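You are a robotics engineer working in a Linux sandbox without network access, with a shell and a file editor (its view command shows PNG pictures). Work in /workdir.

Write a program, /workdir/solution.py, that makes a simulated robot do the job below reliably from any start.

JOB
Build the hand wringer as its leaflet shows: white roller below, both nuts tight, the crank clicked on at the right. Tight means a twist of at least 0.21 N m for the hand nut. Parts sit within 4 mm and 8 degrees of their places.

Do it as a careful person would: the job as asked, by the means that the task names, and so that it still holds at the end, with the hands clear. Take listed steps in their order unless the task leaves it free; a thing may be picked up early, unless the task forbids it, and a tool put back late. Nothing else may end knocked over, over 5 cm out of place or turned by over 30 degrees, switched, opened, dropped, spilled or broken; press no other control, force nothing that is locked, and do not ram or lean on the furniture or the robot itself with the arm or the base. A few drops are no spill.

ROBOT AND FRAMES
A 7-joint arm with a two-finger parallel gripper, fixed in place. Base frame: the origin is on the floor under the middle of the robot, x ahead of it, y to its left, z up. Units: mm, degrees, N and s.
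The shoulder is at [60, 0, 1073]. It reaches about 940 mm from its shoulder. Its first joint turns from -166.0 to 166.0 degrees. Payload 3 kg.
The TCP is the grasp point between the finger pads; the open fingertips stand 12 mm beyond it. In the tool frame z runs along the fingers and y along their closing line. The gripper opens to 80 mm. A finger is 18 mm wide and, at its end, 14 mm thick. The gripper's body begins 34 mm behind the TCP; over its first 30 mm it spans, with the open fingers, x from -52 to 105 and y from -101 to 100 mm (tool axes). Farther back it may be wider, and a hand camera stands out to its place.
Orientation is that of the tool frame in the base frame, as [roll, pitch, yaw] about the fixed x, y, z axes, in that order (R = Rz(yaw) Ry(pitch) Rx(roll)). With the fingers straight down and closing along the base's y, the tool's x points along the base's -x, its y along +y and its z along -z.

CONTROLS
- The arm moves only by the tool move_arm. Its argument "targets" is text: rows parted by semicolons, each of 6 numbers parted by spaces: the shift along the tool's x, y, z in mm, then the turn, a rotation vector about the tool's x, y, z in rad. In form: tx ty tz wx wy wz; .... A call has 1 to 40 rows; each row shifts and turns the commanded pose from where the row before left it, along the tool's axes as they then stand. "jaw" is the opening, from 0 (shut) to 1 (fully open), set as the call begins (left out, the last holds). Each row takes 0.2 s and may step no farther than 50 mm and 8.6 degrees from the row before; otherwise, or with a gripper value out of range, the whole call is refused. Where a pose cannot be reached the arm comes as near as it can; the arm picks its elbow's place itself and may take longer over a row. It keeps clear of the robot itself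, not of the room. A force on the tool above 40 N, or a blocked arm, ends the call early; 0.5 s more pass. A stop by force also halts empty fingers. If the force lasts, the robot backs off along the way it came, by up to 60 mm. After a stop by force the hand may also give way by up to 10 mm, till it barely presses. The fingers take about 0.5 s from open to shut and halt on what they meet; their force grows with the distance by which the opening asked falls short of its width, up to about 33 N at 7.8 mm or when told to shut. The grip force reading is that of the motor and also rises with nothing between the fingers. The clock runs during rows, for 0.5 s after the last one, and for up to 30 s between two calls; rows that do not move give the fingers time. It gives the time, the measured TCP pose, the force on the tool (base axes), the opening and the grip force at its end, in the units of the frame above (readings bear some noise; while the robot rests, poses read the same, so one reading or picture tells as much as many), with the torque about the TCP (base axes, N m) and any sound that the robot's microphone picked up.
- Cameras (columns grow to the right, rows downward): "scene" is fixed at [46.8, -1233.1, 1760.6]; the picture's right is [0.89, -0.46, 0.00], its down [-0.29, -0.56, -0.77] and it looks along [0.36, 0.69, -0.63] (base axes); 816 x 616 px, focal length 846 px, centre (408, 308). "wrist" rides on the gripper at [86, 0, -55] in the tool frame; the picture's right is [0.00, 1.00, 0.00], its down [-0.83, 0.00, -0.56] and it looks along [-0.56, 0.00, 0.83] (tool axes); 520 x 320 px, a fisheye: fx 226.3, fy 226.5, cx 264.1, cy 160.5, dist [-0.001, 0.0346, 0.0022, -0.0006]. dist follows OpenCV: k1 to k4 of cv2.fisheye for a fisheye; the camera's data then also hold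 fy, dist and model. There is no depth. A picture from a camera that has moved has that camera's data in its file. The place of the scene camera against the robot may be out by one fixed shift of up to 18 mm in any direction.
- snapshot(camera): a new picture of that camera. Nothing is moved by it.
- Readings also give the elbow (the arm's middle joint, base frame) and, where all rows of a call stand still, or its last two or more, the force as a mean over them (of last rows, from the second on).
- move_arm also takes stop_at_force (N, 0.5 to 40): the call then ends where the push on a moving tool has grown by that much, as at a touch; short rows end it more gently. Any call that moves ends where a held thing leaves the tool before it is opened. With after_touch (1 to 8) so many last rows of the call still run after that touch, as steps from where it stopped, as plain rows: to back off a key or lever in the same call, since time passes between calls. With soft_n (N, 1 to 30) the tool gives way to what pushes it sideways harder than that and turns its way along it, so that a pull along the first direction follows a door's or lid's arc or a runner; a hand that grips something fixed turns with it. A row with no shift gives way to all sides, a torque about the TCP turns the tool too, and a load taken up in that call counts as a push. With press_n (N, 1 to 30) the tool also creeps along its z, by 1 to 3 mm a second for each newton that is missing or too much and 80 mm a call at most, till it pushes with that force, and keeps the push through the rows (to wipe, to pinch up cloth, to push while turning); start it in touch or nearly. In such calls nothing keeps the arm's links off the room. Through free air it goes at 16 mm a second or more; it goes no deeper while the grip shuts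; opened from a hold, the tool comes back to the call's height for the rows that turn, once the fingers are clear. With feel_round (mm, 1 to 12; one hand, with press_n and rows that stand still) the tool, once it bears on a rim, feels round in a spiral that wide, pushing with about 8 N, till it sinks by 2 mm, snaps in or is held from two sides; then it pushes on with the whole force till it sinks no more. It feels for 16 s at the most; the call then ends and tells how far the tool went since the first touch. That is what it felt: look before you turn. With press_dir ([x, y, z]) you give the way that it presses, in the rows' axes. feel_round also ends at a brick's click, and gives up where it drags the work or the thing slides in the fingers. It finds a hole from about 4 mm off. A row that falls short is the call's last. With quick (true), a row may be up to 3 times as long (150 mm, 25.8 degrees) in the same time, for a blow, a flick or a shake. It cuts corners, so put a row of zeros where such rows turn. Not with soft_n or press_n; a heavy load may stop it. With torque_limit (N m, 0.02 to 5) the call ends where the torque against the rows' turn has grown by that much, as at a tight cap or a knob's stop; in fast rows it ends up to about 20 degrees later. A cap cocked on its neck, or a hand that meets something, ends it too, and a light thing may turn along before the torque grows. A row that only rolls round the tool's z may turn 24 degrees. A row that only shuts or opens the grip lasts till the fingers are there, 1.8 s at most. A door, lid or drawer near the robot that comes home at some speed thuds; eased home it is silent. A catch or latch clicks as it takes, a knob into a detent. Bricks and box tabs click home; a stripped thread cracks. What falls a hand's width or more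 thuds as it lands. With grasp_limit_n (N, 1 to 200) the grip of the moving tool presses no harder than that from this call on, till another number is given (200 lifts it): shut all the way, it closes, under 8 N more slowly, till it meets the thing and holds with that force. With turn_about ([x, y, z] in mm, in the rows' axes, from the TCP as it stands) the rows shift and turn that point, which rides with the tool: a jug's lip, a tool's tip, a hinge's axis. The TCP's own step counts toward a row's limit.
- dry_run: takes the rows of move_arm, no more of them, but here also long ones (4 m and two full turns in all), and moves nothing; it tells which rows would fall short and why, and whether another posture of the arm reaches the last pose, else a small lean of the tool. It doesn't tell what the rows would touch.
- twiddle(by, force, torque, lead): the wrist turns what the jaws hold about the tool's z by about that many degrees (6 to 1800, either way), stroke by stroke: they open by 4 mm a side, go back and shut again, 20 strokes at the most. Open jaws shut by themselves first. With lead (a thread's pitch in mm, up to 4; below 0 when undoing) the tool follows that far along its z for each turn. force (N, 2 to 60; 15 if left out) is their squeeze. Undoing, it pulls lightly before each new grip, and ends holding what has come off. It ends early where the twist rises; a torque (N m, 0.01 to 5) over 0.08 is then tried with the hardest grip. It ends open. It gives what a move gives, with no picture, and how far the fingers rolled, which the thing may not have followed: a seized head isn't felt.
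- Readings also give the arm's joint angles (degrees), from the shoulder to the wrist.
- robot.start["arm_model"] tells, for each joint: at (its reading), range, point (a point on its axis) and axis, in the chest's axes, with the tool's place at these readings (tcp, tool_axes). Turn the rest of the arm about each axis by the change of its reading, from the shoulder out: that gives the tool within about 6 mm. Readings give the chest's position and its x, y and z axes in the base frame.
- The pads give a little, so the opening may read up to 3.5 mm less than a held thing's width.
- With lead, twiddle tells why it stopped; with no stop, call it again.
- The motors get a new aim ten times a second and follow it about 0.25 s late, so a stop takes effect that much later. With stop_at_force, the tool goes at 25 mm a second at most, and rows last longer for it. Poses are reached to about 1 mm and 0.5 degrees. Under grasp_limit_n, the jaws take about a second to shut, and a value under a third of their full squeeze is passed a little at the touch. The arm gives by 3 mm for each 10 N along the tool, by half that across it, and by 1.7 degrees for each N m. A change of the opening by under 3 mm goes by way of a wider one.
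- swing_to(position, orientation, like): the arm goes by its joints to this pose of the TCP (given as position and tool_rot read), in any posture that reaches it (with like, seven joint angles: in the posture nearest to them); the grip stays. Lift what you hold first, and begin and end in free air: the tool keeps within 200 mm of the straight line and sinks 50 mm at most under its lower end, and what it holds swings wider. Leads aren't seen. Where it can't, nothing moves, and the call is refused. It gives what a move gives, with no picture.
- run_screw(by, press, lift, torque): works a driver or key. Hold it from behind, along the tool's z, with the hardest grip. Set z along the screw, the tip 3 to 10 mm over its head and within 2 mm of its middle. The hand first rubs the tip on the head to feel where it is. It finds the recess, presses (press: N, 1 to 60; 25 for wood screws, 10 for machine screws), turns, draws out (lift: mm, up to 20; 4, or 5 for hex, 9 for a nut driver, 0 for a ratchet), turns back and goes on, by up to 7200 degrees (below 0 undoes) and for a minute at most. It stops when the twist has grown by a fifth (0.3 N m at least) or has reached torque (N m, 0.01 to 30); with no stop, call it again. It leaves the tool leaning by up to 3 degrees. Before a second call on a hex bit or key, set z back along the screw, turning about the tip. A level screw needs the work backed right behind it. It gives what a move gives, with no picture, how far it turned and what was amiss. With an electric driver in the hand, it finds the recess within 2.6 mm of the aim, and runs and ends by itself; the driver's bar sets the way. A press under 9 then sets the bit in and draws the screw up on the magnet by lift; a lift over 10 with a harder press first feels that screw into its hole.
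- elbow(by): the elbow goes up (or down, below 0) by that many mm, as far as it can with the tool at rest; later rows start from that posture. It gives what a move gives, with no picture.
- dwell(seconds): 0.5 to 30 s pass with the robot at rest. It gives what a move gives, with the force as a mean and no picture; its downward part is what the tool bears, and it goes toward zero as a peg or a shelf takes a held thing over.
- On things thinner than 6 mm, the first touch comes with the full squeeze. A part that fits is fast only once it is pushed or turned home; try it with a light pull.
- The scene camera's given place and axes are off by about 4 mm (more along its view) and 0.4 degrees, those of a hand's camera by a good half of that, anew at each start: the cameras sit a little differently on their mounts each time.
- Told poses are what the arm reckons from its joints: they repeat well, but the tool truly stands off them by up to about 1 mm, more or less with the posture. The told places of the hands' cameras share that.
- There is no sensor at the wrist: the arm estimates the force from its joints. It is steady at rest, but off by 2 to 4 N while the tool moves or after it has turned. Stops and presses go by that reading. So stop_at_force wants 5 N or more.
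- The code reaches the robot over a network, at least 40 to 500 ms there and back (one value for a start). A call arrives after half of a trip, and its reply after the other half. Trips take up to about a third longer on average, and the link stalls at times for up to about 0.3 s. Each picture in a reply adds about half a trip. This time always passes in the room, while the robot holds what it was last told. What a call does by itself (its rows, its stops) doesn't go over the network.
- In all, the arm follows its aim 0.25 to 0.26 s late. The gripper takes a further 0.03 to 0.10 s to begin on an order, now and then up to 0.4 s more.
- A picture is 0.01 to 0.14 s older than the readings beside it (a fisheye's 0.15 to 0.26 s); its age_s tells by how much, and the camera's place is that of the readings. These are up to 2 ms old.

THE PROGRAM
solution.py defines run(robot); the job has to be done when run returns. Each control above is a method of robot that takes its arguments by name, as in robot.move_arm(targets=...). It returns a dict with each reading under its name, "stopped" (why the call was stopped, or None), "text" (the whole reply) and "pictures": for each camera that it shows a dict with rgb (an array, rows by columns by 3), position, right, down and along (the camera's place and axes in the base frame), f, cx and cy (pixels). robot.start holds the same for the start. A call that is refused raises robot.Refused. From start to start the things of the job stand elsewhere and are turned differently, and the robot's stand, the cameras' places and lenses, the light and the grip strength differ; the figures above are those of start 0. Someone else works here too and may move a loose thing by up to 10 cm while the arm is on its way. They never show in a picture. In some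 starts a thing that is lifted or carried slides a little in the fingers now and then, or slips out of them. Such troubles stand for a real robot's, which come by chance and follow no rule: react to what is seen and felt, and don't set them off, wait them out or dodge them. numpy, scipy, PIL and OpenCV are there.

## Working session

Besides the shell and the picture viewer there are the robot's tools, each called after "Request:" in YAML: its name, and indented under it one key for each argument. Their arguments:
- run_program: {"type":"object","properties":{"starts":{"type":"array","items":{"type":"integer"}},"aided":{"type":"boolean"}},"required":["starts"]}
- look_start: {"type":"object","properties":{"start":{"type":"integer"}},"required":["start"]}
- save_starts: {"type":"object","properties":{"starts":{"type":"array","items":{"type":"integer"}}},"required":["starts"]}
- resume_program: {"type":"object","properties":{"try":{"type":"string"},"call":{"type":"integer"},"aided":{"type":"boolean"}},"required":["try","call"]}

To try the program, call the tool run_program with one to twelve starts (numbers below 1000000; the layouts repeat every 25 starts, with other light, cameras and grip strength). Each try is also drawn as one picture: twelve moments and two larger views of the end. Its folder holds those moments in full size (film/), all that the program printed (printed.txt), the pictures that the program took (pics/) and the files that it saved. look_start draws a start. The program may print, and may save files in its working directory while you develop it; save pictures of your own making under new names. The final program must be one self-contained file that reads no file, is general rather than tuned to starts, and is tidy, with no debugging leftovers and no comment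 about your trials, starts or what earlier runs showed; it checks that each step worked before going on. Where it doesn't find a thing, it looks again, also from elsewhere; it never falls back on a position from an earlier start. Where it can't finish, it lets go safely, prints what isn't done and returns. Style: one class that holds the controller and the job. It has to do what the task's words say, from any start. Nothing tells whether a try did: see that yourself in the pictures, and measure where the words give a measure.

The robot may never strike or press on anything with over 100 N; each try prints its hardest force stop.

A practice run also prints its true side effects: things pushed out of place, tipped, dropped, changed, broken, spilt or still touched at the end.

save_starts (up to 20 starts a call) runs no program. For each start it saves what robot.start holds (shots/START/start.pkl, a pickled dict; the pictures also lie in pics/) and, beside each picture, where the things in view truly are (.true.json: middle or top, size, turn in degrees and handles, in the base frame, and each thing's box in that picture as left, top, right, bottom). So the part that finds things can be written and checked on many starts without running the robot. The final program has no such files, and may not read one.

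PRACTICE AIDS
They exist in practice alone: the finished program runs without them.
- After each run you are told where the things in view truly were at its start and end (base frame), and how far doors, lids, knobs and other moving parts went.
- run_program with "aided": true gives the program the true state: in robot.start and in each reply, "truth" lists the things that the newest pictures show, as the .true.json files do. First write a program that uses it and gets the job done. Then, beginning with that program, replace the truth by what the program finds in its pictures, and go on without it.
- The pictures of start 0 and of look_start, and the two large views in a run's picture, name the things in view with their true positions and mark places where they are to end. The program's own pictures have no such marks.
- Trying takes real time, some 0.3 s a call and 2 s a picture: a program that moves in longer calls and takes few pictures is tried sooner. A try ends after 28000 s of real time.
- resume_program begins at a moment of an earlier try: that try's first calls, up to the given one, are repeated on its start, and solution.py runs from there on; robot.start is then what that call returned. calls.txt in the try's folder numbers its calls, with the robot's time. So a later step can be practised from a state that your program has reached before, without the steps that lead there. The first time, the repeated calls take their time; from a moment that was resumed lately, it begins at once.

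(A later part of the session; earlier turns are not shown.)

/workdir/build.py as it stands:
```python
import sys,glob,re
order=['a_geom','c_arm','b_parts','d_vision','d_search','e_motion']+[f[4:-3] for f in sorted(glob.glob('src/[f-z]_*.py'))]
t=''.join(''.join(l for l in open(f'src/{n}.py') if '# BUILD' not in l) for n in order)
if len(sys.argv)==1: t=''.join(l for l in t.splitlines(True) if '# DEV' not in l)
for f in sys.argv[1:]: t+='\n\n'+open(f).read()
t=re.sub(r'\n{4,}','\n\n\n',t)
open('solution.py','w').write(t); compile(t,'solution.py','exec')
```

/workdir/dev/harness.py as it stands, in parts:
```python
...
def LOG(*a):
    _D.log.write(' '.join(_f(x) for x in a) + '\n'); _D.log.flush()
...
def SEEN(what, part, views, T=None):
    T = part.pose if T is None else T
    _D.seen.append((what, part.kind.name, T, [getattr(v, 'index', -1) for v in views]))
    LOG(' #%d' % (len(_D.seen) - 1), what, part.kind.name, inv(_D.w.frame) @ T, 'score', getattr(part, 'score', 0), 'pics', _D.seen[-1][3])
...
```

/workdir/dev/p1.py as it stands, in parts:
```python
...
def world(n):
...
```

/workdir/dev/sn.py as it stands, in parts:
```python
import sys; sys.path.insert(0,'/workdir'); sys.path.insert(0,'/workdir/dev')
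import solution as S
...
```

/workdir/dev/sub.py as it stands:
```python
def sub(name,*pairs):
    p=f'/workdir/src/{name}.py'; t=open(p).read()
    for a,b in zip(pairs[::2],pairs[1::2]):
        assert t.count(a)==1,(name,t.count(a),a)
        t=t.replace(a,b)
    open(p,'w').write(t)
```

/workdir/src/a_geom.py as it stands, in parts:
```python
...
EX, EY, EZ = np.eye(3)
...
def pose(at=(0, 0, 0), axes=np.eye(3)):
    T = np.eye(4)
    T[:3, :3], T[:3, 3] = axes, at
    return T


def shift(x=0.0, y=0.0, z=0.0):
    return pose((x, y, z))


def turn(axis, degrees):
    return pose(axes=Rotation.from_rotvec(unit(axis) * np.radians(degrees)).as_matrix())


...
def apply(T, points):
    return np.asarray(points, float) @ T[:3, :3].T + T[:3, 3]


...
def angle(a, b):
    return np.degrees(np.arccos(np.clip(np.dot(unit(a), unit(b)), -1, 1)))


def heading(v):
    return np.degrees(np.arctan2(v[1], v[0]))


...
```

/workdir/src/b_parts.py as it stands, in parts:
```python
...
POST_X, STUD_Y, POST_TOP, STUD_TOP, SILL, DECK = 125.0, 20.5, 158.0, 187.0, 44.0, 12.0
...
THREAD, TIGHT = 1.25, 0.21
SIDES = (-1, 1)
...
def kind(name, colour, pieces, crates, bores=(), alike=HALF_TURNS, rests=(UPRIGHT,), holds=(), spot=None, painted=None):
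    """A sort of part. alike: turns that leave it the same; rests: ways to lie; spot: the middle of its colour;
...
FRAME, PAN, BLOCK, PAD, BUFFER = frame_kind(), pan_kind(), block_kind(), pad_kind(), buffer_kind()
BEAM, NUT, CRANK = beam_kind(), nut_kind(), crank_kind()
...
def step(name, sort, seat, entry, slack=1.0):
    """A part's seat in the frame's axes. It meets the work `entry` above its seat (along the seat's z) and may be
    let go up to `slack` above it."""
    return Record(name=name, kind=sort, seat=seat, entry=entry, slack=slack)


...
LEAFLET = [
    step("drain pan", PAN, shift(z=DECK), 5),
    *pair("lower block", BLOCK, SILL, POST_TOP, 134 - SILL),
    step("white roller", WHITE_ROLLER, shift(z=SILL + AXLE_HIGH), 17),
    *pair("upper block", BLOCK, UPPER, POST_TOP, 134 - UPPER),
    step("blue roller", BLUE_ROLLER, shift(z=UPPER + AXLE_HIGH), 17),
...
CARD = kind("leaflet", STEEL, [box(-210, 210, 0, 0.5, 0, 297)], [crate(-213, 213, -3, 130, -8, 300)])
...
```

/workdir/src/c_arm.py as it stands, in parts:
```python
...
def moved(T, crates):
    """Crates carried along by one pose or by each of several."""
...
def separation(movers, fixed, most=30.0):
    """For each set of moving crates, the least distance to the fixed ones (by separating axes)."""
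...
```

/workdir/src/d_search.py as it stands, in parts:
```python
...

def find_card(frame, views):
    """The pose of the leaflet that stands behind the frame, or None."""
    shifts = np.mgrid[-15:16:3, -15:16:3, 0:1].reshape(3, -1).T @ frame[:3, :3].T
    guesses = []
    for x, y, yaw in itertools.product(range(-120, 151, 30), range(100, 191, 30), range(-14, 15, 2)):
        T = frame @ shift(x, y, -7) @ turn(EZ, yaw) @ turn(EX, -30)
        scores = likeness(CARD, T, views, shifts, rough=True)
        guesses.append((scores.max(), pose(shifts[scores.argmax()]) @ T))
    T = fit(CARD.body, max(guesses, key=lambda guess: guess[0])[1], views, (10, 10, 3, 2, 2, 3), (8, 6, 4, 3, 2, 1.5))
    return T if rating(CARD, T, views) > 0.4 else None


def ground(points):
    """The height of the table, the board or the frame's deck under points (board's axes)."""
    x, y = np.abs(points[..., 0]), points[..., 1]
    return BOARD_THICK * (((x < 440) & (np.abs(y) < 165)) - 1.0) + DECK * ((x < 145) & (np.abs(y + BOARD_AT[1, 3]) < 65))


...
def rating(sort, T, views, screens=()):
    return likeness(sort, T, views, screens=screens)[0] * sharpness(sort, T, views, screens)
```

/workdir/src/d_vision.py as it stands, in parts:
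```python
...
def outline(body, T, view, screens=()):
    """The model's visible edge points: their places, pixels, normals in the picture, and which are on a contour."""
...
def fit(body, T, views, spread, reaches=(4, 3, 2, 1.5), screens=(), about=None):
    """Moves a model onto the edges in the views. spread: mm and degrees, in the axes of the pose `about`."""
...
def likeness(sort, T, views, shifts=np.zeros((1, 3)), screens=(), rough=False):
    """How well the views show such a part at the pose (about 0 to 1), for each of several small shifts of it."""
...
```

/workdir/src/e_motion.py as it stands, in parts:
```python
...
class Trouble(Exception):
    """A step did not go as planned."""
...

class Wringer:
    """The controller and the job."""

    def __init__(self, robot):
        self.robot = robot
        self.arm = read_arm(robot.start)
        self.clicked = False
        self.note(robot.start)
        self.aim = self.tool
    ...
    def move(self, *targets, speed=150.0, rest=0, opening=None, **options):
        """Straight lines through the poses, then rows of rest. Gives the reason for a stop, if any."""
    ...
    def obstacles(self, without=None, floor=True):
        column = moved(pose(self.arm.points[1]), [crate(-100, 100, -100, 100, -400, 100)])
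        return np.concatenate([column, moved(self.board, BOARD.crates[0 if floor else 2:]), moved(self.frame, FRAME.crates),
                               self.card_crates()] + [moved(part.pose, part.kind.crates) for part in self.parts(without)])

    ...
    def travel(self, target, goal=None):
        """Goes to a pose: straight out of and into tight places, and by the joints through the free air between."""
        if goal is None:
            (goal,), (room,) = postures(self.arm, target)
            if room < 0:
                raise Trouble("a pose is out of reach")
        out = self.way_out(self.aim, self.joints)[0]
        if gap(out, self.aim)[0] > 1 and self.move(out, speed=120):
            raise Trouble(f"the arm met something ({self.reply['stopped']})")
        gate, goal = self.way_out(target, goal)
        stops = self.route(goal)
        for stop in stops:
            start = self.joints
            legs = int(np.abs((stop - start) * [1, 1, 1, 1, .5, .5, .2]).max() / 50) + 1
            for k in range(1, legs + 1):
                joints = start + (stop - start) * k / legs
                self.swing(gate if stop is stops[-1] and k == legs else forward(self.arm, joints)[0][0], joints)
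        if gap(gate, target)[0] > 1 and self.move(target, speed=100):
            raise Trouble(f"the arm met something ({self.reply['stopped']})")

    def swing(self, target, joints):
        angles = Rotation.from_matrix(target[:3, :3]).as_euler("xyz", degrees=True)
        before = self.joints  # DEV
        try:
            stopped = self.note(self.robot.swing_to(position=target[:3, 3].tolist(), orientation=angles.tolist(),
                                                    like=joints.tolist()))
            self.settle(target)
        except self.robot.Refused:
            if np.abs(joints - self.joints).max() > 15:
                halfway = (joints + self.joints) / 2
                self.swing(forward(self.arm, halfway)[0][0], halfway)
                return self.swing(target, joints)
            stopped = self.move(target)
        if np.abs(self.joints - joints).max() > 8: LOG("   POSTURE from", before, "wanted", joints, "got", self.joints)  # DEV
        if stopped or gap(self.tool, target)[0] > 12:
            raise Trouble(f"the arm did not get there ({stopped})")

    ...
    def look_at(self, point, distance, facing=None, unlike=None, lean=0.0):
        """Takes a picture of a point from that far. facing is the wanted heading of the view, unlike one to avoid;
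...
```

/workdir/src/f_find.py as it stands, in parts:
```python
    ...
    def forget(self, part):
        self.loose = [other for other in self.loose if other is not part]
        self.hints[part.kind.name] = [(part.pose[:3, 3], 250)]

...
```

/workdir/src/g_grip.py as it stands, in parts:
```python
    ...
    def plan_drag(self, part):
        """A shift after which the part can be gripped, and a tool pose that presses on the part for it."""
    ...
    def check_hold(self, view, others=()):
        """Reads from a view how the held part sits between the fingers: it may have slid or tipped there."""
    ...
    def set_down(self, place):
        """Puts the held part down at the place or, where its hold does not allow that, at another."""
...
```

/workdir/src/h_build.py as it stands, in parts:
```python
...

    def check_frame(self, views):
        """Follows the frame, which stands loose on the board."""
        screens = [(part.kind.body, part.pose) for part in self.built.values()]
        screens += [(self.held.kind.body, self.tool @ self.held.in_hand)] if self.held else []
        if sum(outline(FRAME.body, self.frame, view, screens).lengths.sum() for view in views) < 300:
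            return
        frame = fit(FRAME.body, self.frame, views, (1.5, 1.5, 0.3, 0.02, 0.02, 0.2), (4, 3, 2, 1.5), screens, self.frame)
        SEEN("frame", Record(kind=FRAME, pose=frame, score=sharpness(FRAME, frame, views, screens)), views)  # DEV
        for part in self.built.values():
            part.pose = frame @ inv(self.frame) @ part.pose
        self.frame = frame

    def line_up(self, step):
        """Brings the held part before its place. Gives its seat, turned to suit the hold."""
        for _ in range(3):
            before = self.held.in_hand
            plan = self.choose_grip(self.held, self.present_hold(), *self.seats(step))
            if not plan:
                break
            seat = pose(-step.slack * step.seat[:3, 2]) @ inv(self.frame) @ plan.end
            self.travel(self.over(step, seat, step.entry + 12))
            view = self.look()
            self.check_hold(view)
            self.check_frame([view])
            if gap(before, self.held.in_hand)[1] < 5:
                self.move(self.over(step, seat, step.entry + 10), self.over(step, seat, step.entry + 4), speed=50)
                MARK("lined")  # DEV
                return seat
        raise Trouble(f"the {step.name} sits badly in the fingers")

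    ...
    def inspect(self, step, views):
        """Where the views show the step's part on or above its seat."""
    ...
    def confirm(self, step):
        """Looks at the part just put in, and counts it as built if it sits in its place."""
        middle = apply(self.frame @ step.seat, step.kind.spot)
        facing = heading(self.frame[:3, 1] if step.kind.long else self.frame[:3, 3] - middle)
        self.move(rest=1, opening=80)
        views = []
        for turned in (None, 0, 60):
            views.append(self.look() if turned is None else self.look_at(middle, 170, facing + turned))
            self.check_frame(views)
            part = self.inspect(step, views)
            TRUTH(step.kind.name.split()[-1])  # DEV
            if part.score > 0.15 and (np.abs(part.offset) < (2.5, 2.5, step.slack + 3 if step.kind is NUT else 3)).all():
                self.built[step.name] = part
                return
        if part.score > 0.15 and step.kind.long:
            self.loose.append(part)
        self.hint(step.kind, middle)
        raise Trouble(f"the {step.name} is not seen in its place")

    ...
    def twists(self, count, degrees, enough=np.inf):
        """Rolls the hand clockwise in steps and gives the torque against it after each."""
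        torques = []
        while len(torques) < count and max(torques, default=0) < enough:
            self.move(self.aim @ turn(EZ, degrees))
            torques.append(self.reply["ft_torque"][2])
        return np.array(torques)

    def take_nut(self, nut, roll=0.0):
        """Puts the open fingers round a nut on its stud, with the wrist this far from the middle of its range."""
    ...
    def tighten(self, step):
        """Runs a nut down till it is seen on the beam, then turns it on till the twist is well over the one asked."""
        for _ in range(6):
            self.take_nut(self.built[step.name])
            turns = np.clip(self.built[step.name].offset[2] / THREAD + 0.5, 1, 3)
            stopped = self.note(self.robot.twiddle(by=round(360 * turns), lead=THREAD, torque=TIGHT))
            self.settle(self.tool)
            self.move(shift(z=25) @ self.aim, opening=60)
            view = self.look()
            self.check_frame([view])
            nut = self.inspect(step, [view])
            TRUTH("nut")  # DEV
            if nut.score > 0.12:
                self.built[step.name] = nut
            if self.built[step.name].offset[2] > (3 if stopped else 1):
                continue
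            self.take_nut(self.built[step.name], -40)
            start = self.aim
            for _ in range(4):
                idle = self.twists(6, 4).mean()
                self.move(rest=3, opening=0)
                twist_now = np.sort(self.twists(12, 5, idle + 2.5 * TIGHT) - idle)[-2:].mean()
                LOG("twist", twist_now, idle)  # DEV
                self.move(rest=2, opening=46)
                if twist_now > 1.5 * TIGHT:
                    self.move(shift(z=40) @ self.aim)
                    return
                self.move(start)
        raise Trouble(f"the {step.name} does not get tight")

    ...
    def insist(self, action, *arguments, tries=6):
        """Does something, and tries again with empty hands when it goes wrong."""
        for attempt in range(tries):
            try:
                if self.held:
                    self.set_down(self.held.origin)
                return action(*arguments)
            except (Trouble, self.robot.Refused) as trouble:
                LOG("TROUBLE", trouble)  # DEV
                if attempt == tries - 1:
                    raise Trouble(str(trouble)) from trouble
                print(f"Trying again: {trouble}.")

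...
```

```bash
cd /workdir && python - <<'EOF'
import sys; sys.path.insert(0,'/workdir/dev')
from sub import sub
t=open('src/d_search.py').read()
a=t.index('def find_card('); b=t.index('def ground(')
t=t[:a]+'''def scan(sort, poses, views, spread):
    """The best reading of a big thing near any of the poses, which may lie 30 mm apart."""
    shifts, guesses = np.mgrid[-18:19:3, -18:19:3, 0:1].reshape(3, -1).T, []
    for T in poses:
        scores = likeness(sort, T, views, shifts, rough=True)
        guesses.append((scores.max(), pose(shifts[scores.argmax()]) @ T))
    return fit(sort.body, max(guesses, key=lambda guess: guess[0])[1], views, spread, (8, 6, 4, 3, 2, 1.5))


def find_card(frame, views):
    """The pose of the leaflet that stands behind the frame, or None."""
    places = itertools.product(range(-120, 151, 30), range(100, 191, 30), range(-14, 15, 2))
    T = scan(CARD, [frame @ shift(x, y, -7) @ turn(EZ, yaw) @ turn(EX, -30) for x, y, yaw in places], views, (10, 10, 3, 2, 2, 3))
    return T if rating(CARD, T, views) > 0.4 else None


'''+t[b:]
open('src/d_search.py','w').write(t)
t=open('src/h_build.py').read()
a=t.index('    def check_frame('); b=t.index('    def line_up(')
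t=t[:a]+'''    def check_frame(self, views, frame=None):
        """Follows the frame, which stands loose on the board. False if the views show that it is not there."""
        frame = self.frame if frame is None else frame
        screens = [(part.kind.body, frame @ inv(self.frame) @ part.pose) for part in self.built.values()]
        screens += [(self.held.kind.body, self.tool @ self.held.in_hand)] if self.held else []
        shown = sum(outline(FRAME.body, frame, view, screens).lengths.sum() for view in views)
        if shown < 300:
            return True
        frame = fit(FRAME.body, frame, views, (1.5, 1.5, 0.3, 0.02, 0.02, 0.2), (4, 3, 2, 1.5), screens, frame)
        SEEN("frame", Record(kind=FRAME, pose=frame, score=f"{rating(FRAME, frame, views, screens):.2f} L{shown:.0f}"), views)  # DEV
        if shown > 1000 and 0 < rating(FRAME, frame, views, screens) < 0.2:
            return False
        for part in self.built.values():
            part.pose = frame @ inv(self.frame) @ part.pose
        self.frame = frame
        return True

    def find_frame_again(self):
        view = self.look_at(apply(self.frame, 60 * EZ), 400, heading(self.frame[:3, 1]))
        places = itertools.product(range(-120, 121, 30), range(-120, 121, 30), range(-28, 29, 4))
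        frame = scan(FRAME, [self.frame @ shift(x, y) @ turn(EZ, yaw) for x, y, yaw in places], [view], (10, 10, 0.3, 0.02, 0.02, 3))
        if not self.check_frame([view], frame) and not self.check_frame([view]):
            raise Trouble("the frame is nowhere to be seen")
        for s in SIDES:
            self.check_frame([view, self.look_at(apply(self.frame, (s * POST_X, 0, 150)), 200, heading(self.frame[:3, 1]) + s * 60)])

'''+t[b:]
open('src/h_build.py','w').write(t)
sub('h_build','''            self.check_hold(view)
            self.check_frame([view])
            if gap''','''            self.check_hold(view)
            if not self.check_frame([view]):
                raise Upset("the frame is not where it was")
            if gap''',
'''            self.check_frame(views)
            part = self.inspect(step, views)
''','''            if not self.check_frame(views) and turned:
                self.find_frame_again()
                views = [self.look_at(apply(self.frame @ step.seat, step.kind.spot), 170, facing)]
            part = self.inspect(step, views)
''',
'''            if part.score > 0.15 and (np.abs(part.offset) < (2.5, 2.5, step.slack + 3 if step.kind is NUT else 3)).all():
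''','''            seated = (np.abs(part.offset) < (3, 3, step.slack + 3 if step.kind is NUT else 3)).all()
            if seated and part.score > (0.22 if turned is None else 0.16):
''',
'''        for attempt in range(tries):
            try:
                if self.held:
                    self.set_down(self.held.origin)
                return action(*arguments)
            except (Trouble, self.robot.Refused) as trouble:
''','''        upset = False
        for attempt in range(tries):
            try:
                if upset and self.wood is not None:
                    self.move(shift(z=60) @ self.aim, speed=50)
                    self.find_frame_again()
                if self.held:
                    self.set_down(self.held.origin)
                return action(*arguments)
            except (Trouble, self.robot.Refused) as trouble:
                upset = isinstance(trouble, Upset)
''',
'''            for _ in range(4):
                idle = self.twists(6, 4).mean()
                self.move(rest=3, opening=0)
                twist_now = np.sort(self.twists(12, 5, idle + 2.5 * TIGHT) - idle)[-2:].mean()
                LOG("twist", twist_now, idle)  # DEV
                self.move(rest=2, opening=46)
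                if twist_now > 1.5 * TIGHT:
''','''            for _ in range(4):
                idle = self.twists(6, 4).mean()
                self.move(rest=3, opening=0)
                felt.append(np.sort(self.twists(12, 5, idle + 2.8 * TIGHT) - idle)[-2:].mean())
                LOG("twist", felt[-1], idle)  # DEV
                self.move(rest=2, opening=46)
                if felt[-1] > 2.1 * TIGHT or min(felt[-2:]) > 1.5 * TIGHT:
''',
'''        for _ in range(6):
            self.take_nut(self.built[step.name])
''','''        felt = [0.0]
        for _ in range(6):
            self.take_nut(self.built[step.name])
''',
'''        return np.array(torques)
''','''        LOG("   torques", np.array(torques))  # DEV
        return np.array(torques)
''')
sub('e_motion','''class Wringer:''','''class Upset(Trouble):
    """The frame may have been moved."""


class Wringer:''',
'''self.move(out, speed=120):
            raise Trouble(''','''self.move(out, speed=120):
            raise Upset(''','''self.move(target, speed=100):
            raise Trouble(''','''self.move(target, speed=100):
            raise Upset(''','raise Trouble(f"the arm did not get there','raise Upset(f"the arm did not get there')
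sub('b_parts','shift(z=DECK), 5)','shift(z=DECK), 7)')
EOF
python build.py dev/harness.py; cat dev/p1.py
```

```text
import sys; sys.path.insert(0,'/workdir')
import solution as S
from solution import *
import cam as C, warnings; warnings.simplefilter('ignore')
K={'drain pan':PAN,'bearing block':BLOCK,'pressure pad':PAD,'buffer':BUFFER,'top beam':BEAM,'hand nut':NUT,'crank':CRANK,'drive roller':WHITE_ROLLER,'top roller':BLUE_ROLLER}
S._D.log=open('/dev/null','w')
def world(n):
    st=C.start(n); w=Wringer(Record(start=st)); S._D.w=w; o,R=C.workframe(n); w.place_frame(pose(o,R))
    p=st['pictures']['scene']; v=make_view(p,camera_pose(p)); F=fit(FRAME.body,w.frame,[v],(10,10,10,.1,.1,1),(10,8,5,3,2)); v.eye=w.frame@inv(F)@v.eye
    w.card=find_card(w.frame,[balance(v,w.board)])
    if w.card is None: w.card=w.frame@shift(20,120,-7)@turn(EX,-30)
    for t in C.truth(n):
        k=K.get(t['name'])
        if not k: continue
        T=turn(EZ,t['yaw']); c=apply(inv(w.board),t['centre'])[:2]
        if 'roller' in t['name']: T=T@turn(EZ,-90)
        elif t['tilt']>80: T=T@turn(EX if k is BUFFER else EY,90)
        elif t['tilt']:
            b=np.abs(c)-(440,165); out=w.board[:3,b.argmax()]*np.sign(c[b.argmax()]); T=turn(np.cross(EZ,out),t['tilt'])@T
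        w.loose.append(Record(kind=k,pose=pose(t['centre'])@T@pose(-k.middle),tipped=0<t['tilt']<80,score=.4))
    return w
def one(n):
    w=world(n); out=f'{n}:'
    for step in LEAFLET:
        if step.kind.long and step.kind is not PAN:
            def ci(part,st,d):
                pl=w.plan(part,st,d); notes.append(f' ROOM:{part.kind.name[-3:]}{pl.cost:.0f}'); part.pose=pl.end
            notes=[]; w.close_in=ci; w.follow_hint=lambda s:0; t0=time.time(); w.make_room(step); out+=''.join(notes)+(f'(room {time.time()-t0:.0f}s)' if time.time()-t0>6 else '')
        parts=[p for p in w.loose if p.kind is step.kind]
        if parts:
            part=parts[0]; out+=' '+step.kind.name.split()[-1][:3]; t0=time.time()
            detour=45
            for i in range(4):
                plan=w.plan(part,step,detour)
                if not (plan and (plan.cost < 110 or not part.kind.long or part.kind.rolls)):
                    try: way,tool=w.plan_drag(part)
                    except Trouble as e: out+=' FAIL'+S._f(inv(w.frame)@part.pose); break
                    out+=f' DRAG{(way@w.frame[:3,:3])[:2].round()}t{angle(tool[:3,2],-EZ):.0f} '
                    T=pose(way)@aimed(EZ,part.pose[:3,0],part.pose[:3,3]); P=apply(inv(w.board)@T,part.kind.sketch.points)
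                    part.pose=shift(z=ground(P).max()-P[:,2].min())@T; continue
                out+=f'{plan.cost:.0f}'+('s' if plan.skew[1,1]<1 else '')
                if plan.seat is not None: break
                out+='>'; part.pose=aimed(EZ*np.sign(plan.end[2,2]),plan.end[:3,0],plan.end[:3,3]) if abs(plan.end[2,2])>.9 else plan.end; detour+=100
            if time.time()-t0>4: out+=f'({time.time()-t0:.0f}s)'
            w.forget(part)
        w.built[step.name]=Record(kind=step.kind,pose=w.frame@step.seat)
    return out
if __name__=='__main__':
    import multiprocessing as mp
    cv2.setNumThreads(1)
    with mp.Pool(2) as P:
        for o in P.imap(one,[int(a) for a in sys.argv[1:]] or range(25)): print(o,flush=True)
```

```bash
cd /workdir/dev && sed -i 's/def ci(part,st,d)/def ci(part,d)/; s/w.plan(part,st,d)/w.plan(part,d)/; s/w.plan(part,step,detour)/w.plan(part,detour)/; s/plan.seat is not None/plan.direct/' p1.py && cat > p3.py <<'EOF'
from p1 import *
def one(n):
    w=world(n); rng=np.random.default_rng(n); out=f'{n}:'
    for step in LEAFLET:
        parts=[p for p in w.loose if p.kind is step.kind]
        if parts and step.name.startswith(('left','crank')) and 'upper' not in step.name:
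            part=parts[0]; k=part.kind; home=part.pose.copy()
            for r,rest in enumerate(k.rests):
                if not r: continue
                for _ in range(100):
                    T=pose(apply(inv(w.board),home[:3,3])*[1,1,0]+np.r_[rng.normal(0,25,2),0])@turn(EZ,rng.uniform(0,360))@rest
                    P=apply(T,k.sketch.points); g=ground(P)
                    part.pose=w.board@shift(z=g.max()-P[:,2].min())@T
                    if np.ptp(g)==0 and separation(moved(part.pose[None],k.crates),w.obstacles(part,floor=False))[0]>2: break
                out+=f' {k.name.split()[-1][:3]}{r}:'; detour=45; t0=time.time()
                for i in range(4):
                    plan=w.plan(part,detour)
                    if not plan:
                        try: way,tool=w.plan_drag(part); out+='D'; part.pose=pose(way)@part.pose; continue
                        except Trouble: out+='FAIL'; break
                    out+=f'{plan.cost:.0f}'
                    if plan.direct: break
                    z=plan.end[2,:3]; best=max((rest@same for rest in k.rests for same in k.alike),key=lambda R:R[2,:3]@z)
                    out+='>' if best[2,2]>.9 or (k is BUFFER and best[2,2]<-.9) else '~'
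                    up=plan.end[:3,:3]@best[2,:3]; T=pose(plan.end[:3,3],turn(np.cross(up,EZ)+1e-9,angle(up,EZ))[:3,:3]@plan.end[:3,:3])
                    part.pose=shift(z=w.board[2,3]-apply(T,k.body.corners)[:,2].min())@T; detour+=100
                else: out+='LOOP'
                if time.time()-t0>15: out+=f'({time.time()-t0:.0f}s)'
        if parts: w.forget(parts[0])
        w.built[step.name]=Record(kind=step.kind,pose=w.frame@step.seat)
    return out
if __name__=='__main__':
    cv2.setNumThreads(1)
    for a in sys.argv[1:]: print(one(int(a)),flush=True)
EOF
export OMP_NUM_THREADS=1 OPENBLAS_NUM_THREADS=1; (nice -n 19 python p3.py 3 8 17 0 5 11 22 14 > /tmp/p3.txt 2>&1 &) ; sleep 45; cat /tmp/p3.txt
```

```text
3: blo1:81>0 blo2:63>0 blo3:179~58>0 pad1:68>5 pad2:58>5 pad3:132~72>5 pad4:128~58>5 buf1:53 nut1:115~104~104~104~LOOP(16s) nut2:226~82>0 cra1:123>39 cra2:102>39
```

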